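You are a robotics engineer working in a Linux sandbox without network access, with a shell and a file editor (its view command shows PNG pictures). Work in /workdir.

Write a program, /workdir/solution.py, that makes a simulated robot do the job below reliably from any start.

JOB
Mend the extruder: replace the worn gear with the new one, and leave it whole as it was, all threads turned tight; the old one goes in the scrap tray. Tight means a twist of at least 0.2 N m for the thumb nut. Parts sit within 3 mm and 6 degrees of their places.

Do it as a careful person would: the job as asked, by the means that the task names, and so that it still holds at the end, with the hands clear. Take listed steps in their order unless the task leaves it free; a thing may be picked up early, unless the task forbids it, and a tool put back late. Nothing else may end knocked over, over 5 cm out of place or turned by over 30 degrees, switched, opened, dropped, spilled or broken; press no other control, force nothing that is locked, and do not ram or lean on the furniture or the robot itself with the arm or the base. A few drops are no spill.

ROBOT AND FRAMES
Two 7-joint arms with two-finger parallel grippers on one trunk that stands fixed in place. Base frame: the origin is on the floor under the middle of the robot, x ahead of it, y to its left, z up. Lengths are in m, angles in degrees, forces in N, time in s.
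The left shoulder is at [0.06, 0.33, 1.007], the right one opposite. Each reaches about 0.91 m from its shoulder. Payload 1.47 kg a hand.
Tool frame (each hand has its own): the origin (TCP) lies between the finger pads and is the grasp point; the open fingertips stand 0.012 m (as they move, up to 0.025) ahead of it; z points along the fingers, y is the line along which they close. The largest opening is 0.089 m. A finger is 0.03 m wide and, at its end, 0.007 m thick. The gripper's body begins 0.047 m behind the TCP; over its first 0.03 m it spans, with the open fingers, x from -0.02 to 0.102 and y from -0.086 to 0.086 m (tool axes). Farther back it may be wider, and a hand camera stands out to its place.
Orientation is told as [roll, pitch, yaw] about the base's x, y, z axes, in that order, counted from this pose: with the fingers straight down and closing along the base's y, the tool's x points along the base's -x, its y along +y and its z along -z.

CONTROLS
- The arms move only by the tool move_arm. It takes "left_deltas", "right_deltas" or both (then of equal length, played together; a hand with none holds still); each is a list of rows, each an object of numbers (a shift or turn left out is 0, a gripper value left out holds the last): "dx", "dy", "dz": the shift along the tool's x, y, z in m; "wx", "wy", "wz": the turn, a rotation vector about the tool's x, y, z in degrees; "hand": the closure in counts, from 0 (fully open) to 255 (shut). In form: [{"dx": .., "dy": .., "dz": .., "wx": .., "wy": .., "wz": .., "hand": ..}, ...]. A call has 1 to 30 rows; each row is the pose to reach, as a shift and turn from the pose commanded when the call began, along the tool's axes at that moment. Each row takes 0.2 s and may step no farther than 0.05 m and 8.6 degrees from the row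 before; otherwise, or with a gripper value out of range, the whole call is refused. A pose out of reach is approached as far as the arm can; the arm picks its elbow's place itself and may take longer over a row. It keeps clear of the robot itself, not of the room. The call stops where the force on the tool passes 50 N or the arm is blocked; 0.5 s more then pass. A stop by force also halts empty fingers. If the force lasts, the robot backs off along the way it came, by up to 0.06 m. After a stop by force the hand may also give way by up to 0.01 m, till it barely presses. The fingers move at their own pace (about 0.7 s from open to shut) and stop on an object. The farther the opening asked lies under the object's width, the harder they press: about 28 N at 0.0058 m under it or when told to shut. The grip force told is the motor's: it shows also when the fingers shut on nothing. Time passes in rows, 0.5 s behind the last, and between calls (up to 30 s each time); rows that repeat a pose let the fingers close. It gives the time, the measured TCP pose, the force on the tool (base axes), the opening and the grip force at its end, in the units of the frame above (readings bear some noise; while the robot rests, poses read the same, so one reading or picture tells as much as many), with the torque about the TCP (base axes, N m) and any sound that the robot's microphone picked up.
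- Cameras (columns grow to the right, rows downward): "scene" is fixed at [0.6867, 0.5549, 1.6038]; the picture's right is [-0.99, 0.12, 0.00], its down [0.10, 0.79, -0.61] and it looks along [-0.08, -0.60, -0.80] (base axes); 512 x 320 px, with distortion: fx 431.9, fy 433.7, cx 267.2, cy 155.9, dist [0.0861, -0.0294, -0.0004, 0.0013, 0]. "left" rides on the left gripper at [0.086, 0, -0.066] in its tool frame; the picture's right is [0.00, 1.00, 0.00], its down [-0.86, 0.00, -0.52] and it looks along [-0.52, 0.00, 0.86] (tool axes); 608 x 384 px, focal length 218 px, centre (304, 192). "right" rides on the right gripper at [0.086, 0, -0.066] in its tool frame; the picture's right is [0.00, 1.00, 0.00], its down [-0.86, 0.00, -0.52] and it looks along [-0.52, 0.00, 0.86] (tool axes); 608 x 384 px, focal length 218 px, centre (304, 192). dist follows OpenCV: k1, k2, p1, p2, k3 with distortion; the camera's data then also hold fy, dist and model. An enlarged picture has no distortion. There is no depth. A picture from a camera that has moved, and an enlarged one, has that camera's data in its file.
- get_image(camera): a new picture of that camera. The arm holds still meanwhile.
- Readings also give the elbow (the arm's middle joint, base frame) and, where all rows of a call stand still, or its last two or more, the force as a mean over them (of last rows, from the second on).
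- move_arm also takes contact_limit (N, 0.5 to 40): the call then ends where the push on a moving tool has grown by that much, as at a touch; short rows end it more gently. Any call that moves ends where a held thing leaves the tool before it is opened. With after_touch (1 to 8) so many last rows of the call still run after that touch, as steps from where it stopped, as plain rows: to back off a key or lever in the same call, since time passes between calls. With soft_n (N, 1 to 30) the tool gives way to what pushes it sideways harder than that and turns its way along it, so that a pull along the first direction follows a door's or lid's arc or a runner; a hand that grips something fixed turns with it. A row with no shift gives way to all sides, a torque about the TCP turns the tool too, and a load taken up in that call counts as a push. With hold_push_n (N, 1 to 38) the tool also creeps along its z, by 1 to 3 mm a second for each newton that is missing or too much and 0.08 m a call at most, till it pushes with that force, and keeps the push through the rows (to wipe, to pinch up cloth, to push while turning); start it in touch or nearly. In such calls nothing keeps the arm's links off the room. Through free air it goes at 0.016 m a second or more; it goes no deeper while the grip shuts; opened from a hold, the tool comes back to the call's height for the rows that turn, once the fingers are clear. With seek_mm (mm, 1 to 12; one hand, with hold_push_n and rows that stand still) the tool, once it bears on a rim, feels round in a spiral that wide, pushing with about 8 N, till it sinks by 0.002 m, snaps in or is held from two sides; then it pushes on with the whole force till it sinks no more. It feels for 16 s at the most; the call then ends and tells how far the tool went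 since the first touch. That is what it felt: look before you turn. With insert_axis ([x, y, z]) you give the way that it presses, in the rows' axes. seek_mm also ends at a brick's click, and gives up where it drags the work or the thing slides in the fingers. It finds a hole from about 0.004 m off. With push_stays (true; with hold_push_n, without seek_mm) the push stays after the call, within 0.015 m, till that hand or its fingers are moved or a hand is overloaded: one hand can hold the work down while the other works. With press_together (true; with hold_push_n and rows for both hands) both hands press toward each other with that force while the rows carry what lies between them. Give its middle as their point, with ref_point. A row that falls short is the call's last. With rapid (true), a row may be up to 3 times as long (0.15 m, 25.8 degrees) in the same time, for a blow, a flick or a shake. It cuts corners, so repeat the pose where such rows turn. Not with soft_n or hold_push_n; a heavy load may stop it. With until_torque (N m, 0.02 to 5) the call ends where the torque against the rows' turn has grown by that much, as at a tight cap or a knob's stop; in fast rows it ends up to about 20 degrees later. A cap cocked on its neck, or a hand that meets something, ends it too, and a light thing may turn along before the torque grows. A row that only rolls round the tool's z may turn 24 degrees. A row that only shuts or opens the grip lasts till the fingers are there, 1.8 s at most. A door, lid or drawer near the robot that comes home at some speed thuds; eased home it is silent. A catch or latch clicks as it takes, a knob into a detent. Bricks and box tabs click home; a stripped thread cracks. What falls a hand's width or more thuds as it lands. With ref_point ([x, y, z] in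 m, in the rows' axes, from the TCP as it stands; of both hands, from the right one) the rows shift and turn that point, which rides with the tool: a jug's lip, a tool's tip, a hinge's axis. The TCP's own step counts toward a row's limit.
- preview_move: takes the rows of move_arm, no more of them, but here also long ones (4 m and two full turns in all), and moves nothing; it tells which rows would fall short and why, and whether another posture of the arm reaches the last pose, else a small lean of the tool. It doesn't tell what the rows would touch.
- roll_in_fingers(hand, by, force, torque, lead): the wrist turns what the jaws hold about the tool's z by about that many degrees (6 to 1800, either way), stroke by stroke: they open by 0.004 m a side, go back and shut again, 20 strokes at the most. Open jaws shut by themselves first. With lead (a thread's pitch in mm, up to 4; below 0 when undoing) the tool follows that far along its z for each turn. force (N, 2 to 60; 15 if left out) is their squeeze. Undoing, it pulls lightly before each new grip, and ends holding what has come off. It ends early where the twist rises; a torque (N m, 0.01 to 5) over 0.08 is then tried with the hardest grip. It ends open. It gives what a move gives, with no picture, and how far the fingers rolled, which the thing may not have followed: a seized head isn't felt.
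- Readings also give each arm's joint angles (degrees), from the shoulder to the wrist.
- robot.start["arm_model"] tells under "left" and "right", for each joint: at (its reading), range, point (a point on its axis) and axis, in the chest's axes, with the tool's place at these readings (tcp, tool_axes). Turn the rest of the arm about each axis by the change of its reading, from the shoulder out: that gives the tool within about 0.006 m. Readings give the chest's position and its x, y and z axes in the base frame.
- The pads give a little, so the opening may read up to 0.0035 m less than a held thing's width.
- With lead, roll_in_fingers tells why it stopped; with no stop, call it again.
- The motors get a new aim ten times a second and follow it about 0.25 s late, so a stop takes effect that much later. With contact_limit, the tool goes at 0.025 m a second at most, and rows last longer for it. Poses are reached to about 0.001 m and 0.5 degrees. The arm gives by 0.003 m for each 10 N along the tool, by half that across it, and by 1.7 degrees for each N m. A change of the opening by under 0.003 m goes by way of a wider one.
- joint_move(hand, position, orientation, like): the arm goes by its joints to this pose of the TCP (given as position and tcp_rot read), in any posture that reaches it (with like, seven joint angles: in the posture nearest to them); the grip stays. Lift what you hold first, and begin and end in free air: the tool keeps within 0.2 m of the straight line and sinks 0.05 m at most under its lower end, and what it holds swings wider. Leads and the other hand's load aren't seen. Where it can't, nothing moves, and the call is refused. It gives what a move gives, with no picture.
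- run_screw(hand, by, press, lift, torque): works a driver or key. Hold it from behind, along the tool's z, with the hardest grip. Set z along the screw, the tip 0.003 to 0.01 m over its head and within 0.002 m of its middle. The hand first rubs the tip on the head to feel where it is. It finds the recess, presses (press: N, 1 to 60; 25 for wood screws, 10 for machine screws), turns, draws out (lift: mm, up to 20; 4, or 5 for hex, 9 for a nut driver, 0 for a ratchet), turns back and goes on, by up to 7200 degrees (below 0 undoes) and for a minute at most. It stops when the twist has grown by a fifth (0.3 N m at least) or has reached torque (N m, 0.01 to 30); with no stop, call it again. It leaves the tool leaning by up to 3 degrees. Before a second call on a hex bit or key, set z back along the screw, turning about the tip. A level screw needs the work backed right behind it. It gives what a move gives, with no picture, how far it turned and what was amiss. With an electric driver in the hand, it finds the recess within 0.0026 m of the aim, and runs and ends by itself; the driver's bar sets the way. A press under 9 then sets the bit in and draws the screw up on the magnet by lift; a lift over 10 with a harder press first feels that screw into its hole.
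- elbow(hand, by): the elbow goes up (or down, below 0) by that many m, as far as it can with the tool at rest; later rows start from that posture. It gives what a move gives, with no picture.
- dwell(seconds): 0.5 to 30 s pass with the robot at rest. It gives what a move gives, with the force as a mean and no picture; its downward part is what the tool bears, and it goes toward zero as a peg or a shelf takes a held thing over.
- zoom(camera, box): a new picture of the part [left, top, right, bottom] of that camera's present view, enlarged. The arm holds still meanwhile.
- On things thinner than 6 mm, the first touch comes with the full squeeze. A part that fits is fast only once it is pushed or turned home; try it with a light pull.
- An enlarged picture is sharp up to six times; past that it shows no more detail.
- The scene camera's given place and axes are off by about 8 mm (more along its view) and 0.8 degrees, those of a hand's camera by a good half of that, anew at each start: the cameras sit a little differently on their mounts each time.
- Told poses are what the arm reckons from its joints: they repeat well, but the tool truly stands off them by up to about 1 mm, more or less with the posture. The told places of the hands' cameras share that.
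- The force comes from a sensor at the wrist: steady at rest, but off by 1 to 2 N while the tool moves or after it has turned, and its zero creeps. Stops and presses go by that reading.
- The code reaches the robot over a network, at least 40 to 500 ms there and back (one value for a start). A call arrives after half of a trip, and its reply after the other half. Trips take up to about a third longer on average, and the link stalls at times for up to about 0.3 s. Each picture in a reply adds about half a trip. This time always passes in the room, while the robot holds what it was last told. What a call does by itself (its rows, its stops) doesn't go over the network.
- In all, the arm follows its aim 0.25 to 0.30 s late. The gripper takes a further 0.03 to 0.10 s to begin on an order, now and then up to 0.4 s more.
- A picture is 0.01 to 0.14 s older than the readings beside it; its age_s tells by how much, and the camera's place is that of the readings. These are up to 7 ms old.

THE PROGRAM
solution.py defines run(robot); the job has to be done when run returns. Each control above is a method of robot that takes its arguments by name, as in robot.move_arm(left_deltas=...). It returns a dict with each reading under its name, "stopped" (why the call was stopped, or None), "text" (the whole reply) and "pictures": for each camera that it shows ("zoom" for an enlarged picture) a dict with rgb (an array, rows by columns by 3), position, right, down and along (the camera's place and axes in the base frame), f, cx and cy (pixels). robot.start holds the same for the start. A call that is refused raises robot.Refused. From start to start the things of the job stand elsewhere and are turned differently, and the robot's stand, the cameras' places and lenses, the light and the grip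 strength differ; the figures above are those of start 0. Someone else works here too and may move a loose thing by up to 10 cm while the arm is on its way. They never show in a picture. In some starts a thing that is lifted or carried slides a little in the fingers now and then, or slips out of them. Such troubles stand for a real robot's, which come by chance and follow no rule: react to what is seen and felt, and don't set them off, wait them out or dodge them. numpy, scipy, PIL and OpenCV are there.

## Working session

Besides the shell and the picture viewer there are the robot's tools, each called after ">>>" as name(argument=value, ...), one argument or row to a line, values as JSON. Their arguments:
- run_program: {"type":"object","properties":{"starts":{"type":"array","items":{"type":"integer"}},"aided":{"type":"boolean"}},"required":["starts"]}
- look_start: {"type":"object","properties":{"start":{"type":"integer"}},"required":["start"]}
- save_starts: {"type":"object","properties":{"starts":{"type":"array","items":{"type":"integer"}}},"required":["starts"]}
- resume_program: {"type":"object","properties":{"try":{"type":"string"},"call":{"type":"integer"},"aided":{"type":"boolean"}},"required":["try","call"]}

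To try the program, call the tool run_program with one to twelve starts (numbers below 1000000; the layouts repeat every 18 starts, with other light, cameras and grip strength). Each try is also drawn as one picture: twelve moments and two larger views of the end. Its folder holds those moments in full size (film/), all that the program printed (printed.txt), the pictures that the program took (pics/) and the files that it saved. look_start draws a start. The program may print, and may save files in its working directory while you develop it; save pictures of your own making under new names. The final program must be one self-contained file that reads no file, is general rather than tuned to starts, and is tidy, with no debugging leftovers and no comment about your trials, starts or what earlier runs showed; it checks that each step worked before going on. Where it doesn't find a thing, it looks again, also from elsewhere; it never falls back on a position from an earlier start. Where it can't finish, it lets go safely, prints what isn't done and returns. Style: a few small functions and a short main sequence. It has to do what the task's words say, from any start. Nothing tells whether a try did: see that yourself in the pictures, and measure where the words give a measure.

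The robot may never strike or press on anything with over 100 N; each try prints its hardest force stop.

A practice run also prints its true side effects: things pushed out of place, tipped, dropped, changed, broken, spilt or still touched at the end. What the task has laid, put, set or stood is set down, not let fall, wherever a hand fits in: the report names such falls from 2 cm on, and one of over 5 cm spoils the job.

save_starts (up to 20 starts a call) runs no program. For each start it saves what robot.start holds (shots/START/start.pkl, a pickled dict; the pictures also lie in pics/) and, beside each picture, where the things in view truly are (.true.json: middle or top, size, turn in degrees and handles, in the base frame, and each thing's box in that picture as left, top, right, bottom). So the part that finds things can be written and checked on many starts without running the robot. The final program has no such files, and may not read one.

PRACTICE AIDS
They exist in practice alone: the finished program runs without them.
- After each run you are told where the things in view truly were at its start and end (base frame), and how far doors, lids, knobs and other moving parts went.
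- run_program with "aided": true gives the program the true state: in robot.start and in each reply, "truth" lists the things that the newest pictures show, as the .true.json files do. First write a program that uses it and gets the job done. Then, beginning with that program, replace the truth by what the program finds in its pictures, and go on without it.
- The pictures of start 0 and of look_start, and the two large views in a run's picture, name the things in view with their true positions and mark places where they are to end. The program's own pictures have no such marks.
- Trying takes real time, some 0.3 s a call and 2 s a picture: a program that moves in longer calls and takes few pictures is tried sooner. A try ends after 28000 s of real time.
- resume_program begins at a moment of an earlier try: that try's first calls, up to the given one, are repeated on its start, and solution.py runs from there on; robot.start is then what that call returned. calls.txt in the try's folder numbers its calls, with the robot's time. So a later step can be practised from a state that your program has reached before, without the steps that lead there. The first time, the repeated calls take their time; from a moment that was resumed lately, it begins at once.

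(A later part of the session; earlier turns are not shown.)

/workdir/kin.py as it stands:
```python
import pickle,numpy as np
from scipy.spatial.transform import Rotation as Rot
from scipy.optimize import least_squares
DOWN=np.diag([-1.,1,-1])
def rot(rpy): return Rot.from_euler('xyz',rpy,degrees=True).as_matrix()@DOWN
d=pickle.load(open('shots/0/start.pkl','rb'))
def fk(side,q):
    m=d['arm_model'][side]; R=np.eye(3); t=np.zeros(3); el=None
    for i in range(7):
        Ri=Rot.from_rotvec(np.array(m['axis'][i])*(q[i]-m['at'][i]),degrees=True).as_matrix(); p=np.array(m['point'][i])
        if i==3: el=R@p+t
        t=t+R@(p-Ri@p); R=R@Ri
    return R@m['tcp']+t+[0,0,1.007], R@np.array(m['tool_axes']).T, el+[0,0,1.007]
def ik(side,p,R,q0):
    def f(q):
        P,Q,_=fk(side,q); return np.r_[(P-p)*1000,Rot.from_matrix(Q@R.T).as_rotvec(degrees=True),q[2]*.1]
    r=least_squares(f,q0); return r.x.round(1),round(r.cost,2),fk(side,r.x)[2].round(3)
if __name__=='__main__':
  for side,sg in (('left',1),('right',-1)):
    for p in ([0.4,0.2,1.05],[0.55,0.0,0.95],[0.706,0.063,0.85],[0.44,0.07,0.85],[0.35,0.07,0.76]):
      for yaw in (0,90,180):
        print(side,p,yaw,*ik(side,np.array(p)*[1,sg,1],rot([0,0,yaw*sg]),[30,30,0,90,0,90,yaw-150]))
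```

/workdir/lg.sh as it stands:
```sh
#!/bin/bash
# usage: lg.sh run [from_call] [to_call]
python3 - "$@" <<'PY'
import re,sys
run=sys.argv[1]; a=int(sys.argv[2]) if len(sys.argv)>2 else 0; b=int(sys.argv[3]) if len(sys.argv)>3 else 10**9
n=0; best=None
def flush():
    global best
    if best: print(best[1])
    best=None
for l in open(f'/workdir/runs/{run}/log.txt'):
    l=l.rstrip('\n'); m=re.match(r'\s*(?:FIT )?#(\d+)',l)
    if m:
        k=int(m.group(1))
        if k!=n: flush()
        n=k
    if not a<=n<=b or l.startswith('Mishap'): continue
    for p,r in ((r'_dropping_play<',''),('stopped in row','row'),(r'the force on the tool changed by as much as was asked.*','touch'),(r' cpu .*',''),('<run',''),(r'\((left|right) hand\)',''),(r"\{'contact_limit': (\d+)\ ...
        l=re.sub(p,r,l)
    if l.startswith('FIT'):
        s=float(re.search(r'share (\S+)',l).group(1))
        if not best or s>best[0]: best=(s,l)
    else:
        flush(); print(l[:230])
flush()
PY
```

```bash
cd /workdir; cat > k2.py <<'EOF'
from kin import *
np.set_printoptions(precision=0,suppress=True,linewidth=200)
sh=np.array([.06,.33])
for r in (.35,.45,.55,.65):
  for z in (.77,.89,.99):
    out=[]
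    for lean in (0,30,50):
      p=np.r_[sh+[r,0],z]
      R=Rot.from_euler('z',180,degrees=True).as_matrix()@DOWN@Rot.from_euler('y',lean,degrees=True).as_matrix()
      q,c,e=ik('left',p,R,[0,0,0,90,0,60,0])
      out.append(f"L{lean} j2 {q[1]:.0f} j4 {q[3]:.0f} j6 {q[5]:.0f} c{c} tz{R[0,2]:.1f}")
    print(r,z,' | '.join(out))
EOF
python3 k2.py
```

```text
0.35 0.77 L0 j2 2 j4 154 j6 24 c0.0 tz0.0 | L30 j2 8 j4 174 j6 -32 c0.0 tz0.5 | L50 j2 39 j4 173 j6 -81 c0.0 tz0.8
0.35 0.89 L0 j2 -17 j4 148 j6 49 c0.0 tz0.0 | L30 j2 -33 j4 174 j6 10 c0.0 tz0.5 | L50 j2 -21 j4 185 j6 -34 c0.0 tz0.8
0.35 0.99 L0 j2 -24 j4 137 j6 68 c0.0 tz0.0 | L30 j2 -48 j4 163 j6 35 c0.0 tz0.5 | L50 j2 -57 j4 180 j6 8 c0.0 tz0.8
0.45 0.77 L0 j2 16 j4 133 j6 30 c0.0 tz0.0 | L30 j2 16 j4 155 j6 -22 c0.0 tz0.5 | L50 j2 34 j4 158 j6 -62 c0.0 tz0.8
0.45 0.89 L0 j2 2 j4 128 j6 50 c0.0 tz0.0 | L30 j2 -10 j4 155 j6 4 c0.0 tz0.5 | L50 j2 -1 j4 166 j6 -35 c0.0 tz0.8
0.45 0.99 L0 j2 -5 j4 118 j6 66 c0.0 tz0.0 | L30 j2 -23 j4 148 j6 25 c0.0 tz0.5 | L50 j2 -24 j4 163 j6 -8 c0.0 tz0.8
0.55 0.77 L0 j2 31 j4 109 j6 40 c0.0 tz0.0 | L30 j2 27 j4 135 j6 -11 c0.0 tz0.5 | L50 j2 37 j4 140 j6 -47 c0.0 tz0.8
0.55 0.89 L0 j2 20 j4 105 j6 56 c0.0 tz0.0 | L30 j2 8 j4 135 j6 8 c0.0 tz0.5 | L50 j2 13 j4 146 j6 -29 c0.0 tz0.8
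0.55 0.99 L0 j2 15 j4 95 j6 71 c0.0 tz0.0 | L30 j2 -3 j4 129 j6 24 c0.0 tz0.5 | L50 j2 -4 j4 144 j6 -10 c0.0 tz0.8
0.65 0.77 L0 j2 48 j4 79 j6 53 c0.0 tz0.0 | L30 j2 38 j4 112 j6 -0 c0.0 tz0.5 | L50 j2 45 j4 119 j6 -34 c0.0 tz0.8
0.65 0.89 L0 j2 40 j4 73 j6 67 c0.0 tz0.0 | L30 j2 24 j4 112 j6 15 c0.0 tz0.5 | L50 j2 26 j4 124 j6 -20 c0.0 tz0.8
0.65 0.99 L0 j2 39 j4 58 j6 83 c0.0 tz0.0 | L30 j2 15 j4 106 j6 29 c0.0 tz0.5 | L50 j2 13 j4 123 j6 -6 c0.0 tz0.8
```

```bash
cd /workdir; ./lg.sh 010_start0 100 197 | cut -c1-190
```

```text
 #100 t182 travel<overviews<fi n24 h0 p[673.2 60.6 989.9] r[-.1,.6,23.7] F[.3,-.1,-.5] Mz-.04 gap88.8
 #101 t183 travel<overviews<fi n1 h0 p[677.3 58.2 989.8] r[.2,-.2,16.1] F[-.3,.4,-.4] Mz-.05 gap88.8
FIT #103 nut find<hover<approach share .34 at [683. 53.6 854.3] yaw -163.8 lean 89.5 intool [-3.5 -6.3 134.9] true ([.571,.111,.747],67.0,180)
 #104 t192 travel<overviews<fi n12 h0 p[677.4 58.5 990.3] r[.0,-.2,106.6] F[-.2,-.2,.2] Mz-.02 gap88.8
FIT #106 nut find<hover<approach share .87 at [571.7 112.7 747.5] yaw 4.3 lean 1.0 intool [-82.1 86.4 242.1] true ([.571,.111,.747],67.0,180)
TEST found thumb nut [571.7 112.7 747.5] tilt 1 ([.571,.111,.747],67.0,180)
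 #107 t194 travel<hover<approa n4 h142 p[570.5 113. 890.7] r[-.1,.0,104.2] F[-.1,.0,.1] Mz-.01 gap39.6
 #108 t199 feel<travel<hover n17 cl8 p[571.4 113.6 807. ] r[.0,-.2,104.2] F[-.2,.0,.7] Mz0.0 gap39.6
FIT #109 nut sight<hover<approach share .88 at [571.8 111. 746.1] yaw 7.3 lean .7 intool [2.3 .8 60.6] true ([.571,.111,.747],67.0,180)
 #110 t202 feel<approach<take n8 cl5 p[570.6 112.3 785.6] r[.1,-.2,107.1] F[.2,-.3,-.2] Mz0.0 gap39.6
 #111 t204 feel<approach<take n7 cl5 p[571. 111.5 765.1] r[.1,-.2,107.1] F[-.1,-.3,-.6] Mz-.01 gap39.6
 #112 t206 grip<close_on<take< n2 h255 p[571.1 111.5 765.4] r[.1,-.2,107.6] F[.1,.1,-.2] Mz0.0 gap26.1
 #113 t207 feel<lower<lift n4 cl5 p[570.8 111.7 775.3] r[.1,-.2,107.6] F[-.1,.1,-.5] Mz-.01 gap26.1
FIT #114 nut sight_held<lift<lift<take share .90 at [571.9 111. 756.1] yaw 6.4 lean .8 intool [.4 .1 18.8] true ([.571,.111,.757],67.0,180)
 #115 t211 travel<set_down<lay n6 p[570.6 111.7 890.4] r[.0,-.2,107.6] F[.1,.3,-.6] Mz0.0 gap26.1
 #116 t214 travel<set_down<lay n8 p[630.3 169.1 890.6] r[.0,.7,164.1] F[.3,.0,-.2] Mz0.01 gap26.1
 #117 t218 feel<travel<set_dow n20 cl8 p[630.4 168.9 790.7] r[-.1,.5,164.5] F[.0,.4,-.2] Mz0.0 gap26.1
FIT #119 nut sight_held<set_down<lay_aside<<lambda> share .90 at [631.8 168.6 771. ] yaw 63.2 lean .3 intool [.4 . 18.8] true ([.631,.169,.772],124.0,179)
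 #120 t222 feel<set_down<lay_a n6 cl3 p[630. 168.6 773.6] r[.0,.5,164.5] F[-.1,-.1,-.4] Mz0.0 gap26.1
 #121 t224 feel<lower<set_down n5 cl3 p[630.6 168.8 765.5] r[-.1,.6,164.5] F[.2,-.2,-.2] Mz-.01 gap26.1 STOP row 5 : touch
 #122 t225 grip<let_go<set_dow n2 h142 p[630.6 168.8 765.5] r[-.1,.6,164.5] F[.2,-.3,.0] Mz0.0 gap39.9
 #123 t226 rise<let_go n3 p[629.8 168.7 794.9] r[-.1,.5,164.5] F[-.3,-.2,-.4] Mz-.01 gap39.9
FIT #124 nut sight<set_down<lay_aside share .85 at [631.8 168.8 746.1] yaw 63.4 lean .7 intool [.3 -.4 48.6] true ([.632,.169,.747],124.0,180)
TEST righting thumb nut ([.632,.169,.747],124.0,180)
 #125 t235 travel<overviews<fi n5 p[629.4 168.2 989.3] r[-.1,.6,164.5] F[.1,-.5,-.5] Mz-.01 gap39.9
 #126 t238 travel<overviews<fi n8 h0 p[675.8 58.3 990. ] r[-.1,.0,106.1] F[.2,-.4,-.8] Mz-.02 gap88.8
FIT #128 nut find<hover<approach share .88 at [630.8 173.9 737.5] yaw 1.4 lean 1.8 intool [-124.6 12.2 251.6] true ([.632,.169,.747],124.0,180)
TEST found thumb nut [631.7 171. 747.1] tilt 180 ([.632,.169,.747],124.0,180)
 #129 t243 travel<hover<approa n16 h142 p[619.8 170.9 890. ] r[-.3,49.9,-178.6] F[.7,-.2,.1] Mz0.0 gap39.6
 #130 t248 feel<travel<hover n17 cl8 p[619.8 171. 807.1] r[-.4,49.9,-178.6] F[-.3,-.1,.1] Mz0.02 gap39.6
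FIT #131 nut sight<hover<approach share .96 at [631.5 168.7 742.2] yaw -175.7 lean 1.9 intool [-42.8 2.8 50. ] true ([.632,.169,.747],124.0,180)
 #132 t255 feel<approach<take n7 cl5 p[619.5 168.3 787.8] r[-.2,49.9,-176.4] F[.5,-.1,.1] Mz0.02 gap39.6
 #133 t257 feel<approach<take n7 cl5 p[619.5 168.2 767.5] r[-.2,49.8,-176.4] F[-.1,.0,.0] Mz0.0 gap39.6
 #134 t259 grip<close_on<take< n2 h255 p[619.6 168.2 767.8] r[-.1,49.9,-176.3] F[-.2,.3,.3] Mz-.03 gap24.1
 #135 t260 feel<lower<lift n4 cl5 p[619.7 168. 777.6] r[-.2,49.8,-176.4] F[.4,.1,-.2] Mz-.01 gap24.1
FIT #136 nut sight_held<lift<lift<take share .83 at [633.3 168.7 756.4] yaw -5.1 lean 179.2 intool [-7.7 .1 23.3] true ([.633,.169,.757],115.0,179)
 #137 t264 travel<set_down<lay n6 p[619.3 168.6 889.1] r[-.2,49.8,-176.4] F[.1,.7,-.5] Mz-.07 gap24.1
 #138 t268 travel<set_down<lay n15 p[542.6 33.3 888.9] r[.1,-30.1,148.2] F[-.6,.0,-.2] Mz-.02 gap24.1
 #139 t272 feel<travel<set_dow n19 cl8 p[546.5 30.8 794.5] r[.1,-30.1,148.3] F[.0,.2,-.5] Mz0.02 gap24.1
FIT #141 nut sight_held<set_down<lay_aside<<lambda> share .89 at [532. 40.3 777.1] yaw -75.9 lean 99.5 intool [-7.7 .1 23.5] true ([.531,.041,.778],62.0,100)
 #142 t276 feel<set_down<lay_a n6 cl3 p[546.7 30.5 778.3] r[.1,-30.0,148.3] F[-.3,.1,.1] Mz0.01 gap24.1
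 #143 t278 feel<lower<set_down n5 cl3 p[546.9 31. 769.6] r[.1,-30.1,148.3] F[.1,.2,.0] Mz-.01 gap24.1 STOP row 5 : touch
 #144 t279 grip<let_go<set_dow n2 h142 p[546.9 30.9 769.5] r[.1,-30.1,148.3] F[.1,.0,-.3] Mz0.01 gap39.3
 #145 t280 rise<let_go n3 p[546.3 31. 799.8] r[.1,-30.1,148.3] F[-.2,.1,-.2] Mz0.0 gap39.3
FIT #146 nut sight<set_down<lay_aside share .78 at [529.3 41.9 751.1] yaw -123.3 lean 90.8 intool [5.4 . 52. ] true ([.533,.039,.752],58.0,90)
 #147 t288 travel<hover<approa n3 p[542.1 32.4 889.3] r[.1,-30.0,148.2] F[.2,.2,-.2] Mz0.02 gap39.3
 #148 t289 travel<hover<approa n1 h142 p[541.1 33.4 890. ] r[.0,-30.0,147.7] F[-.1,-.2,-.9] Mz-.01 gap39.3
 #149 t293 feel<travel<hover n17 cl8 p[541.2 32.9 807.2] r[.0,-30.1,147.6] F[-.2,-.5,.0] Mz-.04 gap39.3
FIT #150 nut sight<hover<approach share .80 at [529.1 41.8 751.2] yaw -122.5 lean 90.7 intool [13.8 -1. 56.1] true ([.533,.039,.752],58.0,90)
 #151 t301 feel<approach<take n8 cl5 p[529.9 40. 790.9] r[-.2,.1,147.8] F[-.2,.3,-1.0] Mz0.0 gap39.3
 #152 t303 feel<approach<take n7 cl5 p[530.5 40.7 770.5] r[-.3,.0,147.8] F[.1,-.1,-.1] Mz0.0 gap39.3
 #153 t304 grip<close_on<take< n2 h255 p[530.4 40.8 770.5] r[-.3,.0,147.8] F[.2,-.4,.0] Mz0.0 gap24.1
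 #154 t306 feel<lower<lift n4 cl5 p[530.1 40.9 780.6] r[-.3,.0,147.8] F[-.3,-.5,-.3] Mz-.01 gap24.1
FIT #155 nut sight_held<lift<lift<take share .70 at [529.4 41.8 760.9] yaw -122.4 lean 90.5 intool [-2.3 .1 18.8] true ([.533,.04,.762],58.0,90)
 #156 t309 travel<set_down<lay n6 p[529.8 40.6 889.9] r[-.3,.0,147.8] F[-.1,-.4,-.7] Mz-.01 gap24.1
 #157 t310 travel<set_down<lay n1 p[532.9 39.7 889.8] r[-.1,.7,148.3] F[-.2,.0,-.3] Mz0.0 gap24.1
 #158 t314 feel<travel<set_dow n19 cl8 p[532.5 39. 796.3] r[.0,.6,148.3] F[-.1,.1,-.6] Mz0.0 gap24.1
FIT #160 nut sight_held<set_down<lay_aside<<lambda> share .72 at [532. 40.2 776.8] yaw -121.6 lean 89.8 intool [-2.3 .1 18.8] true ([.536,.038,.778],58.0,91)
 #161 t318 feel<set_down<lay_a n6 cl3 p[533.2 39.5 779.5] r[-.1,.6,148.3] F[.0,.2,-.6] Mz0.0 gap24.1
 #162 t320 feel<lower<set_down n5 cl3 p[533.2 39.2 770.6] r[-.1,.7,148.3] F[-.3,.0,.7] Mz0.0 gap24.1 STOP row 5 : touch
 #163 t321 grip<let_go<set_dow n2 h142 p[533.2 39.2 770.6] r[-.1,.7,148.3] F[.0,-.4,.1] Mz0.0 gap39.3
 #164 t322 rise<let_go n3 p[533. 38.8 800.6] r[.0,.7,148.3] F[-.1,.0,.0] Mz0.0 gap39.3
FIT #165 nut sight<set_down<lay_aside share .74 at [532.4 40.2 751. ] yaw -121.7 lean 90.7 intool [-2.9 -.5 48.8] true ([.537,.038,.752],58.0,90)
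 #166 t329 travel<hover<approa n3 p[532.9 39.3 889.7] r[-.1,.7,148.3] F[.1,-.3,-.2] Mz0.0 gap39.3
 #167 t330 travel<hover<approa n1 h142 p[533.1 39.2 889.4] r[-.3,.0,148.3] F[-.1,-.4,.0] Mz-.01 gap39.3
 #168 t334 feel<travel<hover n16 cl8 p[533.6 39.1 809.9] r[-.3,.0,148.3] F[.2,-.6,-.1] Mz0.01 gap39.3
FIT #169 nut sight<hover<approach share .73 at [532.5 40.3 751.1] yaw -121.6 lean 90.7 intool [-2.7 .2 58.5] true ([.537,.038,.752],58.0,90)
 #170 t343 feel<approach<take n9 cl5 p[545.1 31.2 787.5] r[-.3,-29.8,148.2] F[-.8,.4,.9] Mz0.0 gap39.3
 #171 t345 feel<approach<take n7 cl5 p[545. 31.6 768.2] r[.0,-30.2,148.1] F[-.3,-.6,1.3] Mz-.03 gap39.3
 #172 t346 grip<close_on<take< n2 h255 p[545.6 31.4 769.4] r[.1,-30.1,148.0] F[.4,-1.1,2.4] Mz0.03 gap24.1
 #173 t348 feel<lower<lift n4 cl5 p[544.9 32.3 777. ] r[.0,-30.2,148.1] F[.0,.4,-.5] Mz0.02 gap24.1
FIT #174 nut sight_held<lift<lift<take share .76 at [531.9 40.6 759.2] yaw -121.5 lean 90.8 intool [-5.7 . 23.3] true ([.536,.038,.76],58.0,90)
 #175 t352 travel<set_down<lay n6 p[543.5 33. 890.2] r[.0,-30.2,148.1] F[-.3,-.2,.0] Mz-.03 gap24.1
 #176 t356 travel<set_down<lay n11 p[518. 47. 889.9] r[.2,50.1,148.3] F[.8,-.2,-1.0] Mz-.02 gap24.1
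 #177 t361 feel<travel<set_dow n20 cl8 p[518.7 47.3 792.3] r[.2,50.0,148.4] F[.2,-.1,.0] Mz-.01 gap24.1
FIT #179 nut sight_held<set_down<lay_aside<<lambda> share .78 at [531.8 39.9 772.8] yaw -129.2 lean 10.6 intool [-5.6 .1 23.4] true ([.532,.04,.779],81.0,170)
 #180 t364 feel<set_down<lay_a n6 cl3 p[519.2 48.3 775.1] r[.2,50.0,148.4] F[.3,-.5,-.6] Mz0.04 gap24.1
 #181 t366 feel<lower<set_down n5 cl3 p[518.8 47.8 767.8] r[.2,50.0,148.4] F[.2,.1,.2] Mz-.02 gap24.1 STOP row 5 : touch
 #182 t367 grip<let_go<set_dow n2 h142 p[518.8 47.7 767.7] r[.2,50.0,148.4] F[.1,.0,.1] Mz-.01 gap39.3
 #183 t368 rise<let_go n3 p[519. 47.6 797.7] r[.2,50.0,148.4] F[.4,.3,.1] Mz-.06 gap39.3
FIT #184 nut sight<set_down<lay_aside share .89 at [531.7 40.2 741.8] yaw -125.6 lean 1.2 intool [-33.6 .2 46.4] true ([.531,.04,.747],85.0,180)
 #185 t371 travel<hover<approa n3 p[519. 47.5 889.8] r[.1,50.0,148.3] F[.4,-.1,.2] Mz-.01 gap39.3
 #186 t372 travel<hover<approa n1 h142 p[521.8 46.4 889.4] r[-.1,50.0,144.4] F[.0,.5,-.1] Mz-.03 gap39.3
 #187 t376 feel<travel<hover n17 cl8 p[521.8 46.8 806.9] r[.0,50.0,144.4] F[.2,-.3,.2] Mz0.01 gap39.3
FIT #188 nut sight<hover<approach share .95 at [531.3 40.4 742. ] yaw 53.9 lean 2.0 intool [-42.3 -. 49.7] true ([.531,.04,.747],85.0,180)
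 #189 t380 feel<approach<take n7 cl5 p[521.3 46.9 786.9] r[.0,50.0,143.9] F[.2,.4,.1] Mz-.05 gap39.3
 #190 t383 feel<approach<take n7 cl5 p[520.9 46.4 767.2] r[.0,50.0,143.9] F[.1,-.4,.1] Mz0.03 gap39.3
 #191 t384 grip<close_on<take< n2 h255 p[521.2 47.2 767.9] r[.0,50.1,143.9] F[.0,.0,2.7] Mz0.01 gap24.1
 #192 t386 feel<lower<lift n4 cl5 p[521.1 46.4 777.5] r[.0,50.0,143.9] F[.1,.2,-.6] Mz-.02 gap24.1
FIT #193 nut sight_held<lift<lift<take share .89 at [532.5 38.5 756.2] yaw -132.1 lean 179.6 intool [-7.2 -.1 23.9] true ([.532,.039,.757],78.0,180)
 #194 t389 travel<set_down<lay n6 p[521.8 47.2 884.3] r[-.1,50.2,143.9] F[.1,.6,.0] Mz-.06 gap0.0 STOP row 6 : the held thing left the tool; the commanded pose is now the measured one
TROUBLE the thumb nut has slipped out of the fingers newg([.71,.143,.75],166.0,0) gear([.678,.057,.826],-135.0,0) thumb([.507,.039,.747],77.0,180) worn([.678,.058,.81],-135.0,0) extru([.678,
 #195 t390 grip<back_off<attem n2 h221 p[521.7 47.1 883.8] r[-.1,50.2,143.9] F[.1,.2,-.1] Mz-.02 gap11.9
 #196 t393 feel<lower<back_off n7 cl10 p[521.5 46.9 913.4] r[-.1,50.2,143.9] F[-.3,-.4,.3] Mz0.04 gap11.9
 #197 t394 travel<overviews<fi n2 p[521.4 46.9 989.2] r[-.1,50.4,143.9] F[.0,-.2,.4] Mz0.03 gap11.9
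```

```bash
cd /workdir; for s in 0 10 5 12 1 2 4 9 13 14 16 17; do echo "== $s lifts: $(grep -c 'sight_held<lift' runs/010_start$s/log.txt)"; ./lg.sh 010_start$s | awk '/sight_held/{h=$0} /left the tool/{print "   ",h; print "   ",$0}' | cut -c1-150; done; for s in runs/009*; do echo "$s: $(grep -c 'left the tool' $s/log.txt)"; done | tr '\n' ' '
```

```text
== 0 lifts: 7
    FIT #94 nut sight_held<lift<lift<take share .94 at [633.3 168.6 755.8] yaw -144.2 lean 178.7 intool [2.8 .1 23.8] true ([.632,.169,.757],-119.0,1)
     #96 t172 travel<set_down<lay n24 p[567.5 106.4 889. ] r[.0,13.7,-159.8] F[-.7,-.8,.2] Mz0.03 gap0.0 STOP row 16 : the held thing left the tool; t
    FIT #193 nut sight_held<lift<lift<take share .89 at [532.5 38.5 756.2] yaw -132.1 lean 179.6 intool [-7.2 -.1 23.9] true ([.532,.039,.757],78.0,18
     #194 t389 travel<set_down<lay n6 p[521.8 47.2 884.3] r[-.1,50.2,143.9] F[.1,.6,.0] Mz-.06 gap0.0 STOP row 6 : the held thing left the tool; the c
== 10 lifts: 3
== 5 lifts: 27
== 12 lifts: 17
== 1 lifts: 3
    FIT #177 nut sight_held<lift<lift<take share .82 at [548.7 139.3 756.4] yaw -21.6 lean 179.3 intool [-7.5 -.1 22.9] true ([.548,.139,.756],158.0,1
     #178 t385 travel<set_down<lay n6 p[539.1 148.8 882.7] r[.7,50.0,133.7] F[.0,.0,.2] Mz-.01 gap0.0 STOP row 6 : the held thing left the tool; the c
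== 2 lifts: 13
== 4 lifts: 8
    FIT #95 nut sight_held<lift<lift<take share .31 at [522.4 140.6 753.6] yaw -20.5 lean 11.2 intool [3.2 -.9 25.3] true ([.525,.142,.747],-139.0,0)
     #96 t189 travel<set_down<lay n6 p[525.1 143. 780.1] r[.0,.0,18.2] F[-.4,-.1,.3] Mz-.01 gap0.0 STOP row 1 : the held thing left the tool; the comm
    FIT #147 cover sight_held<lift<lift<take share .87 at [481.5 131.9 761.5] yaw 47.3 lean .7 intool [-.1 . 19.6] true ([.48,.132,.762],-133.0,0)
     #149 t289 travel<set_down<lay n4 p[503.5 196.7 891.4] r[.0,.8,58.1] F[.0,.0,-.2] Mz0.0 gap0.0 STOP row 4 : the held thing left the tool; the comm
    FIT #163 cover sight_held<lift<lift<take share .87 at [491.7 154.9 762. ] yaw 49.7 lean .6 intool [-.5 . 19.9] true ([.49,.155,.762],-130.0,0)
     #165 t321 travel<set_down<lay n1 p[495.9 154.8 891.5] r[.1,.7,51.8] F[.0,-.1,-.4] Mz0.0 gap0.0 STOP row 1 : the held thing left the tool; the com
== 9 lifts: 4
== 13 lifts: 6
== 14 lifts: 4
== 16 lifts: 8
== 17 lifts: 1
runs/009_start10: 0 runs/009_start11: 1 runs/009_start12: 0 runs/009_start13: 0 runs/009_start14: 0 runs/009_start15: 1 runs/009_start3: 0 runs/009_start4: 1 runs/009_start6: 0 runs/009_start7: 3 runs/009_start8: 4 runs/009_start9: 1 
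```

```bash
cd /workdir; for s in 11 15 4 7 8 9; do echo "== $s"; ./lg.sh 009_start$s | awk '/sight_held/{h=$0} /left the tool/{print "   ",h; print "   ",$0}' | cut -c1-150; done;  ./lg.sh 010_start4 60 175 | cut -c1-170
```

```text
== 11
    FIT #125 gear sight_held<set_down<scrap_worn_gear<attempt share .75 at [498.1 -95. 778.7] yaw -164.7 lean .3 intool [.2 . 26.7] true ([.498,-.094,
     #138 t231 feel<lower<lift<take n8 cl5 p[738.7 53.6 795.8] r[.1,-9.9,9.9] F[.1,.2,.0] Mz-.01 gap0.0 STOP row 8 : the held thing left the tool; the
== 15
    FIT #137 gear sight_held<lift<take<line_up share .64 at [739.6 -15.5 771. ] yaw -.1 lean .3 intool [1. -. 25.2] true ([.741,-.014,.772],68.0,0)
     #140 t274 feel<travel<set_down<lay_aside n20 cl8 p[636.3 136.1 806.7] r[.3,-19.5,34.9] F[-.2,.7,-.2] Mz-.03 gap0.0 STOP row 20 : the held thing l
== 4
    FIT #75 nut sight_held<lift<undo_nut<take_off_nut share .97 at [636.9 65.3 856.1] yaw -136.4 lean .4 intool [.7 . 21.5] true ([.636,.064,.855],-13
     #78 t152 feel<travel<set_down<lay_aside n21 cl8 p[520.2 139.8 895.9] r[.4,.2,-69.0] F[.0,-.1,-.3] Mz0.0 gap0.0 STOP row 2 : the held thing left t
== 7
    FIT #160 cover sight_held<lift<take<line_up share .83 at [303.6 119.9 761.1] yaw -90.2 lean .9 intool [-. -. 20.] true ([.302,.12,.762],-91.0,0)
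     #161 t267 travel<line_up<fit n3 p[302.4 119.2 895.5] r[.2,.0,-90.2] F[.2,.2,-.2] Mz0.0 gap0.0 STOP row 3 : the held thing left the tool; the comm
    FIT #160 cover sight_held<lift<take<line_up share .83 at [303.6 119.9 761.1] yaw -90.2 lean .9 intool [-. -. 20.] true ([.302,.12,.762],-91.0,0)
    TROUBLE a move was cut short (row 3 : the held thing left the tool; the commanded pose is now the measured one) {'new gear': ([.439,.07,.81],-56.0
== 8
    FIT #96 cover sight_held<lift<take<lay_aside share .70 at [641. 20.4 842.8] yaw -135.8 lean 1.5 intool [-.5 .1 19.9] true ([.642,.022,.844],-136.0
     #98 t173 travel<set_down<lay_aside n4 p[484.2 4.8 895.3] r[.0,1.7,-134.9] F[.0,-.3,-.2] Mz0.0 gap0.0 STOP row 4 : the held thing left the tool; t
    FIT #96 cover sight_held<lift<take<lay_aside share .70 at [641. 20.4 842.8] yaw -135.8 lean 1.5 intool [-.5 .1 19.9] true ([.642,.022,.844],-136.0
    TROUBLE a move was cut short (row 4 : the held thing left the tool; the commanded pose is now the measured one) {'new gear': ([.613,.13,.75],-24.0
    FIT #96 cover sight_held<lift<take<lay_aside share .70 at [641. 20.4 842.8] yaw -135.8 lean 1.5 intool [-.5 .1 19.9] true ([.642,.022,.844],-136.0
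     #99 t174 feel<lower<back_off<attempt n7 cl10 p[484.2 4.7 895.3] r[-.1,1.7,-134.9] F[.0,.0,.2] Mz0.0 gap0.0 STOP row 1 : the held thing left the t
== 9
    FIT #120 gear sight_held<lift<take<scrap_worn_gear share .68 at [537.3 -12.6 832.6] yaw -134.9 lean .3 intool [.3 -. 26. ] true ([.536,-.013,.832]
     #123 t230 feel<travel<set_down<scrap_worn_ge n18 cl8 p[461.9 -129. 894.8] r[-.1,.2,-155.1] F[.0,-.1,-.2] Mz0.0 gap0.0 STOP row 1 : the held thing
 #60 t117 roll<regrip_nut<und n14 p[636.3 63.7 864.5] r[-.2,-.1,19.7] F[-.6,.1,.1] Mz0.0 gap39.2
FIT #61 nut sight<regrip_nut<undo_nut share .99 at [636.9 63.3 842.1] yaw 42.4 lean .0 intool [-.6 -. 21.4] true ([.636,.063,.841],43.0,0)
 #62 t119 regrip_nut<undo_nut n1 p[636. 63.7 864.2] r[-.2,-.1,20.0] F[-.2,.0,-.4] Mz0.0 gap39.2
 #63 t120 grip<close_on<regri n2 h255 p[636.8 63.8 864.1] r[-.1,.0,20.0] F[-1.2,.7,.1] Mz0.0 gap24.1
 #64 t124 roll<turn_nut<undo_ n14 p[636.6 63.5 864.9] r[.1,-.1,-69.9] F[-1.1,-.5,.0] Mz0.01 gap24.1
 #65 t126 on_thread<undo_nut< n7 cl3 p[636.6 63.5 864.9] r[.1,-.1,-70.0] F[-.4,-.2,-.7] Mz0.02 gap24.1 STOP row 6 : touch
 #66 t127 on_thread<undo_nut n1 p[636.6 63.5 864.9] r[.1,-.1,-70.0] F[-.2,-.3,-.3] Mz0.03 gap24.1
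 #67 t128 grip<regrip_nut<und n2 h142 p[636.6 63.5 864.8] r[.1,-.1,-69.5] F[.0,-.2,.0] Mz0.0 gap39.2
 #68 t132 roll<regrip_nut<und n14 p[636.6 63.9 865.2] r[-.1,-.2,20.1] F[.1,.2,.2] Mz-.01 gap39.2
FIT #69 nut sight<regrip_nut<undo_nut share 1.00 at [636.9 63.3 843. ] yaw -47.4 lean .0 intool [. -.3 21.6] true ([.636,.063,.842],-47.0,0)
 #70 t134 regrip_nut<undo_nut n1 p[636.6 63.9 865.1] r[.0,-.1,20.3] F[.4,.4,-.5] Mz-.02 gap39.2
 #71 t136 grip<close_on<regri n2 h255 p[636.6 63.6 864.2] r[-.1,-.1,20.3] F[.7,.1,-.3] Mz-.01 gap24.1
 #72 t139 roll<turn_nut<undo_ n14 p[636.8 63.5 865.8] r[-.1,-.1,-69.7] F[-.2,.3,.3] Mz0.0 gap24.1
 #73 t142 on_thread<undo_nut< n7 cl3 p[636.4 63.2 867.9] r[-.1,-.1,-69.7] F[.3,.0,-.1] Mz0.0 gap24.1
 #74 t143 feel<lower<lift n4 cl5 p[636.2 63.5 878.5] r[-.1,.0,-69.7] F[.0,-.3,-.7] Mz0.0 gap24.1
FIT #75 nut sight_held<lift<lift<undo_nut share .97 at [636.8 63.9 857.2] yaw -136.3 lean .4 intool [.1 . 20.8] true ([.636,.063,.856],-137.0,0)
 #76 t146 travel<set_down<lay n1 p[636.9 62.8 890.7] r[-.1,.0,-69.7] F[.1,.2,-.5] Mz0.0 gap24.1
 #77 t148 travel<set_down<lay n7 p[523.2 143.3 891. ] r[-.1,.4,-67.0] F[.4,.1,-.6] Mz0.0 gap24.1
TEST drop thumb nut near [524. 143.8 861.6]
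 #78 t153 feel<travel<set_dow n20 p[523.9 143.8 794. ] r[-.2,.4,-66.9] F[.1,-.4,.0] Mz0.0 gap38.4 !heard: thud
 #79 t154 feel<travel<set_dow n1 p[523.4 143.9 824.4] r[-.1,.3,-66.9] F[.5,.0,-.1] Mz0.01 gap38.4
 #80 t156 grip<_dropping_play n2 h255 p[523.6 144.1 824.1] r[-.1,.4,-66.9] F[.5,-.1,-.4] Mz0.0 gap0.0
TROUBLE the thumb nut has slipped out of the fingers newg([.587,.177,.75],-71.0,0) gear([.607,.058,.826],-135.0,0) thumb([.524,.142,.747],-132.0,0) worn([.607,.058,.81],-
 #81 t157 grip<back_off<attem n2 h221 p[523.6 144.1 824.1] r[-.1,.4,-66.9] F[.4,-.2,-.4] Mz0.0 gap12.0
 #82 t159 feel<lower<back_off n7 cl10 p[523.6 143.7 854.5] r[-.1,.3,-66.9] F[.5,-.4,.4] Mz0.0 gap12.0
 #83 t161 travel<overviews<fi n4 p[523.6 144.3 991.8] r[.0,.3,-66.9] F[.4,.2,.0] Mz-.01 gap12.0
 #84 t167 travel<overviews<fi n24 h0 p[580.9 85.1 991.4] r[-.2,-.1,101.8] F[-.3,.0,.5] Mz0.01 gap88.8
 #85 t170 travel<overviews<fi n11 h0 p[607.5 58.4 991.7] r[.0,-.2,13.6] F[.5,-.3,.4] Mz-.01 gap88.8
FIT #87 nut find<take_off_nut<attempt share .96 at [525.6 142.4 748.9] yaw -7.4 lean .4 intool [60.5 101.6 241.5] true ([.524,.142,.747],-132.0,0)
TEST found thumb nut [525.6 142.4 748.9] tilt 0 ([.524,.142,.747],-132.0,0)
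 #88 t173 travel<hover<approa n4 h142 p[524.6 141.9 891.5] r[-.1,.0,22.9] F[.7,.0,-.1] Mz-.01 gap39.5
 #89 t177 feel<travel<hover n17 cl8 p[525. 142.1 810.7] r[.1,.0,22.8] F[-.1,.0,-.2] Mz0.0 gap39.5
FIT #90 nut sight<hover<approach share .98 at [525.5 142.5 747.4] yaw -12.0 lean .5 intool [-.3 .4 63. ] true ([.524,.142,.747],-132.0,0)
 #91 t181 feel<approach<take n8 cl5 p[525.2 142. 788.6] r[.1,.1,18.1] F[.4,.1,-.1] Mz0.0 gap39.5
 #92 t183 feel<approach<take n7 cl5 p[525.2 142.4 769.3] r[.1,.1,18.2] F[-.4,-.1,-.4] Mz0.01 gap39.5
 #93 t185 grip<close_on<take< n2 h255 p[525. 142.5 769.2] r[.1,.1,18.2] F[-.2,.2,-.1] Mz0.0 gap25.2
 #94 t186 feel<lower<lift n4 cl5 p[525.1 142.9 779.6] r[.1,.1,18.2] F[.6,.1,-.3] Mz-.01 gap24.9
FIT #95 nut sight_held<lift<lift<take share .31 at [522.4 140.6 753.6] yaw -20.5 lean 11.2 intool [3.2 -.9 25.3] true ([.525,.142,.747],-139.0,0)
 #96 t189 travel<set_down<lay n6 p[525.1 143. 780.1] r[.0,.0,18.2] F[-.4,-.1,.3] Mz-.01 gap0.0 STOP row 1 : the held thing left the tool; the commanded pose is now the me
TROUBLE the thumb nut has slipped out of the fingers newg([.587,.177,.75],-71.0,0) gear([.607,.058,.826],-135.0,0) thumb([.525,.142,.747],-139.0,0) worn([.607,.058,.81],-
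 #97 t191 grip<back_off<attem n2 h221 p[525.4 142.9 779.9] r[.1,.0,18.2] F[.2,.2,1.4] Mz0.0 gap12.0
 #98 t193 feel<lower<back_off n7 cl10 p[525.5 143. 809.8] r[.1,.1,18.2] F[.2,-.2,.2] Mz-.01 gap12.0
 #99 t195 travel<overviews<fi n5 p[525.6 142.7 991. ] r[.1,.0,18.2] F[-.1,-.3,.4] Mz0.01 gap12.0
 #100 t197 travel<overviews<fi n3 h0 p[608.7 58.7 990.6] r[.2,.2,13.7] F[-.5,-.4,.3] Mz-.01 gap88.8
FIT #102 nut find<take_off_nut<attempt share .94 at [526.3 141.6 749.3] yaw 7.0 lean .9 intool [59.6 100.7 240.8] true ([.525,.142,.747],-139.0,0)
TEST found thumb nut [526.3 141.6 749.3] tilt 1 ([.525,.142,.747],-139.0,0)
 #103 t200 travel<hover<approa n4 h142 p[525.9 141.7 891.7] r[.0,.1,17.0] F[-.1,-.2,-.1] Mz-.01 gap39.5
 #104 t204 feel<travel<hover n17 cl8 p[525.6 142.1 811.3] r[.1,.2,17.0] F[-.1,.0,.1] Mz0.0 gap39.5
FIT #105 nut sight<hover<approach share .99 at [525.6 141.9 747.5] yaw 10.6 lean .3 intool [.1 .4 63.3] true ([.525,.142,.747],-139.0,0)
 #106 t208 feel<approach<take n8 cl5 p[525.6 142.7 788.3] r[.2,.3,20.6] F[-.2,-.1,-.7] Mz0.01 gap39.5
 #107 t210 feel<approach<take n7 cl5 p[524.8 142.6 769.3] r[.1,.2,20.6] F[.2,-.5,.5] Mz0.01 gap39.5
 #108 t212 grip<close_on<take< n2 h255 p[524.9 142.5 769.2] r[.1,.2,20.6] F[.4,-.4,.5] Mz0.0 gap24.1
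 #109 t214 feel<lower<lift n4 cl5 p[525.2 142.8 779.1] r[.1,.2,20.6] F[-.1,-.8,-.7] Mz0.0 gap24.1
FIT #110 nut sight_held<lift<lift<take share .97 at [525.5 142.5 757.5] yaw 11.1 lean .5 intool [-.3 . 21. ] true ([.524,.143,.757],-138.0,1)
 #111 t217 travel<set_down<lay n6 p[525.3 142.5 890.9] r[.2,.3,20.6] F[-.1,-.3,-.9] Mz-.01 gap24.1
 #112 t219 travel<set_down<lay n5 p[487.8 60.3 890.7] r[.1,.3,12.7] F[-.3,.0,-1.3] Mz-.01 gap24.1
 #113 t224 feel<travel<set_dow n20 cl8 p[487.1 60.2 793.8] r[.1,.3,12.7] F[.5,.0,.3] Mz0.01 gap24.1
FIT #115 nut sight_held<set_down<lay_aside<take_off_nut share .97 at [488.1 60. 772.3] yaw 5.1 lean .4 intool [-.6 -.1 21.2] true ([.487,.06,.772],-146.0,1)
 #116 t228 feel<set_down<lay_a n6 cl3 p[488.2 60.4 777.8] r[.2,.8,12.7] F[-.2,.0,-.7] Mz0.0 gap24.1
 #117 t230 feel<lower<set_down n5 cl3 p[487.9 60. 769.2] r[.2,.8,12.7] F[-.2,.0,.2] Mz0.0 gap24.1 STOP row 5 : touch
 #118 t231 grip<let_go<set_dow n2 h142 p[487.9 60. 769.2] r[.2,.8,12.7] F[-.1,.2,.3] Mz0.0 gap39.2
 #119 t233 rise<let_go n3 p[487.6 60.6 799.1] r[.2,.7,12.7] F[-.3,.4,-.2] Mz0.0 gap39.2
FIT #120 nut sight<set_down<lay_aside share .99 at [488.3 59.8 747.8] yaw 4.0 lean .3 intool [-.8 -.5 51. ] true ([.487,.06,.747],-146.0,0)
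 #121 t235 travel<hover<approa n3 p[486.9 60.7 890.4] r[.2,.7,12.7] F[.2,.2,-.2] Mz0.0 gap39.2
 #122 t237 travel<hover<approa n5 h65 p[607.3 58.9 891.2] r[.1,.0,45.3] F[-.3,.3,.1] Mz0.01 gap66.4
 #123 t238 feel<travel<hover n1 cl8 p[607.3 58.5 886.1] r[.1,.1,45.2] F[.0,.1,-.4] Mz0.0 gap66.4
FIT #124 extruder sight_extruder<hover<approach share .88 at [608.2 58. 800.8] yaw -134.9 lean .0 intool [-.3 -.4 85.1] true ([.607,.058,.788],-135.0,0)
FIT #125 cover sight<hover<approach share .86 at [608.5 58. 826.6] yaw -134.8 lean .0 intool [-.4 -.6 59.4] true ([.607,.058,.826],-135.0,0)
 #126 t243 feel<approach<take n7 cl5 p[607.6 58.7 866.5] r[.1,.1,45.2] F[.4,-.3,-.1] Mz0.0 gap66.4
 #127 t245 feel<approach<take n7 cl5 p[607.5 58.2 846.5] r[.1,.1,45.2] F[-.7,-.1,-.2] Mz0.0 gap66.4
 #128 t247 grip<close_on<take< n2 h255 p[607.6 58.2 846.8] r[.1,.1,45.2] F[-.1,-.3,-.1] Mz0.0 gap52.1
 #129 t249 feel<lower<lift n7 cl5 p[607.6 58.5 864.7] r[.1,.1,45.2] F[-.2,.1,-.2] Mz0.0 gap52.1
FIT #130 cover sight_held<lift<lift<take share .81 at [608.5 58.7 844.5] yaw -134.8 lean 1.8 intool [-.8 . 19.7] true ([.607,.058,.844],-135.0,0)
 #131 t252 travel<set_down<lay n2 p[607.8 59.1 891.4] r[.1,.0,45.2] F[.3,.0,-.3] Mz0.0 gap52.1
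TEST drop cover near [472.9 134.4 890.8]
 #132 t255 travel<set_down<lay n9 p[454.9 144.7 891.3] r[.0,2.0,49.9] F[.3,.1,.0] Mz0.0 gap64.1 !heard: thud
 #133 t256 grip<_dropping_play n2 h255 p[455.4 144.6 891.3] r[.1,2.0,49.9] F[.3,.4,-.3] Mz0.0 gap0.0
TROUBLE the cover has slipped out of the fingers newg([.587,.177,.75],-71.0,0) gear([.48,.132,.744],-133.0,0) thumb([.487,.06,.747],-146.0,0) worn([.607,.058,.81],-135.0,
 #134 t258 grip<back_off<attem n2 h221 p[455.4 144.6 891.3] r[.1,2.0,49.9] F[.2,.4,-.3] Mz0.0 gap12.0
 #135 t260 feel<lower<back_off n7 cl10 p[455.7 144.3 921. ] r[.0,2.0,49.9] F[.0,-.6,-.5] Mz0.0 gap12.0
 #136 t261 travel<overviews<fi n2 p[455.1 144.8 990.6] r[.0,2.0,49.9] F[.1,-.3,-.1] Mz0.0 gap12.0
 #137 t263 travel<overviews<fi n5 h0 p[609.1 58. 991.8] r[.0,.2,13.5] F[.6,-.4,.3] Mz-.01 gap88.8
FIT #139 cover find<hover<approach share .95 at [481.7 132.7 743.8] yaw 47.2 lean .4 intool [105.3 102.9 246.8] true ([.48,.132,.744],-133.0,0)
TEST found cover [481.7 132.7 743.8] tilt 0 ([.48,.132,.744],-133.0,0)
 #140 t269 travel<hover<approa n5 h65 p[481.2 132.7 891.1] r[-.3,.1,47.4] F[.1,-.3,-.1] Mz0.0 gap66.1
 #141 t273 feel<travel<hover n18 cl8 p[481.2 132.6 803.2] r[-.1,.1,47.3] F[-.5,-.2,.0] Mz0.0 gap66.1
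FIT #142 cover sight<hover<approach share .96 at [481.3 132.5 743.8] yaw 47.1 lean .4 intool [-. .6 59.1] true ([.48,.132,.744],-133.0,0)
 #143 t277 feel<approach<take n7 cl5 p[481.4 133. 783.8] r[-.2,.1,47.3] F[.4,-.4,.3] Mz0.0 gap66.1
 #144 t279 feel<approach<take n7 cl5 p[481.2 132.7 763.3] r[-.1,.1,47.3] F[-.6,.2,.1] Mz0.0 gap66.1
 #145 t281 grip<close_on<take< n2 h255 p[481.5 132.5 763.7] r[-.2,.1,47.3] F[-.4,.2,.2] Mz0.0 gap52.1
 #146 t284 feel<lower<lift n7 cl5 p[481. 132.2 781.8] r[-.2,.1,47.3] F[.0,-.4,-.9] Mz0.0 gap52.1
FIT #147 cover sight_held<lift<lift<take share .87 at [481.5 131.9 761.5] yaw 47.3 lean .7 intool [-.1 . 19.6] true ([.48,.132,.762],-133.0,0)
 #148 t287 travel<set_down<lay n6 p[481. 133.2 891.5] r[-.2,.1,47.3] F[.5,.0,-1.0] Mz0.0 gap52.1
 #149 t289 travel<set_down<lay n4 p[503.5 196.7 891.4] r[.0,.8,58.1] F[.0,.0,-.2] Mz0.0 gap0.0 STOP row 4 : the held thing left the tool; the commanded pose is now the me
TROUBLE the cover has slipped out of the fingers newg([.587,.177,.75],-71.0,0) gear([.49,.155,.744],-130.0,0) thumb([.487,.06,.747],-146.0,0) worn([.607,.058,.81],-135.0,
 #150 t291 grip<back_off<attem n2 h221 p[503.4 196.7 891.4] r[.0,.8,58.1] F[.4,-.4,.0] Mz0.0 gap12.0
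 #151 t293 feel<lower<back_off n7 cl10 p[504.1 197. 921.3] r[-.1,.8,58.1] F[.3,-.2,.1] Mz-.01 gap12.0
 #152 t294 travel<overviews<fi n2 p[503.1 197.7 991.6] r[-.1,.8,58.2] F[-.2,-.1,-.3] Mz0.0 gap12.0
 #153 t296 travel<overviews<fi n6 h0 p[608.6 58.4 992.1] r[.0,.2,13.6] F[.3,.6,.0] Mz0.0 gap88.5
FIT #155 cover find<hover<approach share .95 at [491.8 155.5 743.7] yaw 49.7 lean .7 intool [89.2 122.1 247.8] true ([.49,.155,.744],-130.0,0)
TEST found cover [491.8 155.5 743.7] tilt 1 ([.49,.155,.744],-130.0,0)
 #156 t302 travel<hover<approa n5 h65 p[491.3 155.5 890.8] r[-.3,.2,49.8] F[.2,.8,-.3] Mz0.01 gap66.4
 #157 t306 feel<travel<hover n18 cl8 p[491.4 156. 803.2] r[-.1,.2,49.8] F[-.6,.2,-.1] Mz0.0 gap66.4
FIT #158 cover sight<hover<approach share .95 at [491.8 155.1 743.9] yaw 49.8 lean .5 intool [.3 -.1 58.5] true ([.49,.155,.744],-130.0,0)
 #159 t310 feel<approach<take n7 cl5 p[491.7 154.8 784.2] r[-.1,.2,49.8] F[.1,.2,.3] Mz0.0 gap66.4
 #160 t312 feel<approach<take n7 cl5 p[491.5 155.3 764.3] r[-.1,.2,49.7] F[-.2,.4,-.3] Mz0.0 gap66.4
 #161 t314 grip<close_on<take< n2 h255 p[491.6 155.1 764.2] r[-.1,.2,49.7] F[-.4,.3,-.5] Mz0.0 gap52.1
 #162 t316 feel<lower<lift n7 cl5 p[491.1 155. 782.5] r[-.2,.2,49.7] F[.5,-.2,-.3] Mz-.01 gap52.1
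FIT #163 cover sight_held<lift<lift<take share .87 at [491.7 154.9 762. ] yaw 49.7 lean .6 intool [-.5 . 19.9] true ([.49,.155,.762],-130.0,0)
 #164 t320 travel<set_down<lay n6 p[491.3 155.9 891.9] r[-.2,.2,49.8] F[.5,-.2,.0] Mz0.0 gap51.2
 #165 t321 travel<set_down<lay n1 p[495.9 154.8 891.5] r[.1,.7,51.8] F[.0,-.1,-.4] Mz0.0 gap0.0 STOP row 1 : the held thing left the tool; the commanded pose is now the m
TROUBLE the cover has slipped out of the fingers newg([.587,.177,.75],-71.0,0) gear([.49,.155,.744],-130.0,0) thumb([.487,.06,.747],-146.0,0) worn([.607,.058,.81],-135.0,
 #166 t322 grip<back_off<attem n2 h221 p[495.9 154.9 891.6] r[.1,.7,51.8] F[.2,.0,-.4] Mz0.0 gap12.0
 #167 t324 feel<lower<back_off n7 cl10 p[496. 154.9 922. ] r[.0,.7,51.8] F[-.1,.2,.4] Mz0.0 gap12.0
 #168 t326 travel<overviews<fi n2 p[495.7 154.4 991.8] r[.0,.7,51.8] F[.6,-.3,-.2] Mz0.0 gap12.0
 #169 t328 travel<overviews<fi n5 h0 p[608.2 58.9 991.1] r[.3,.1,14.0] F[.9,.1,.0] Mz-.01 gap88.8
FIT #171 cover find<hover<approach share .92 at [491.4 155.6 743.7] yaw 49.6 lean .7 intool [89.5 121.7 247.8] true ([.49,.155,.744],-130.0,0)
TEST found cover [491.4 155.6 743.7] tilt 1 ([.49,.155,.744],-130.0,0)
 #172 t333 travel<hover<approa n5 h65 p[490.6 155. 890.9] r[-.1,.0,49.7] F[.3,.5,-.4] Mz0.0 gap66.1
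 #173 t337 feel<travel<hover n18 cl8 p[491.2 156. 803.3] r[.1,.0,49.6] F[-.8,.2,-.6] Mz0.0 gap66.1
FIT #174 cover sight<hover<approach share .97 at [491.2 155.4 743.8] yaw 49.7 lean .4 intool [.4 -. 59. ] true ([.49,.155,.744],-130.0,0)
 #175 t341 feel<approach<take n7 cl5 p[491. 155. 784.2] r[.0,.0,50.1] F[.4,.5,.0] Mz0.01 gap66.1
```

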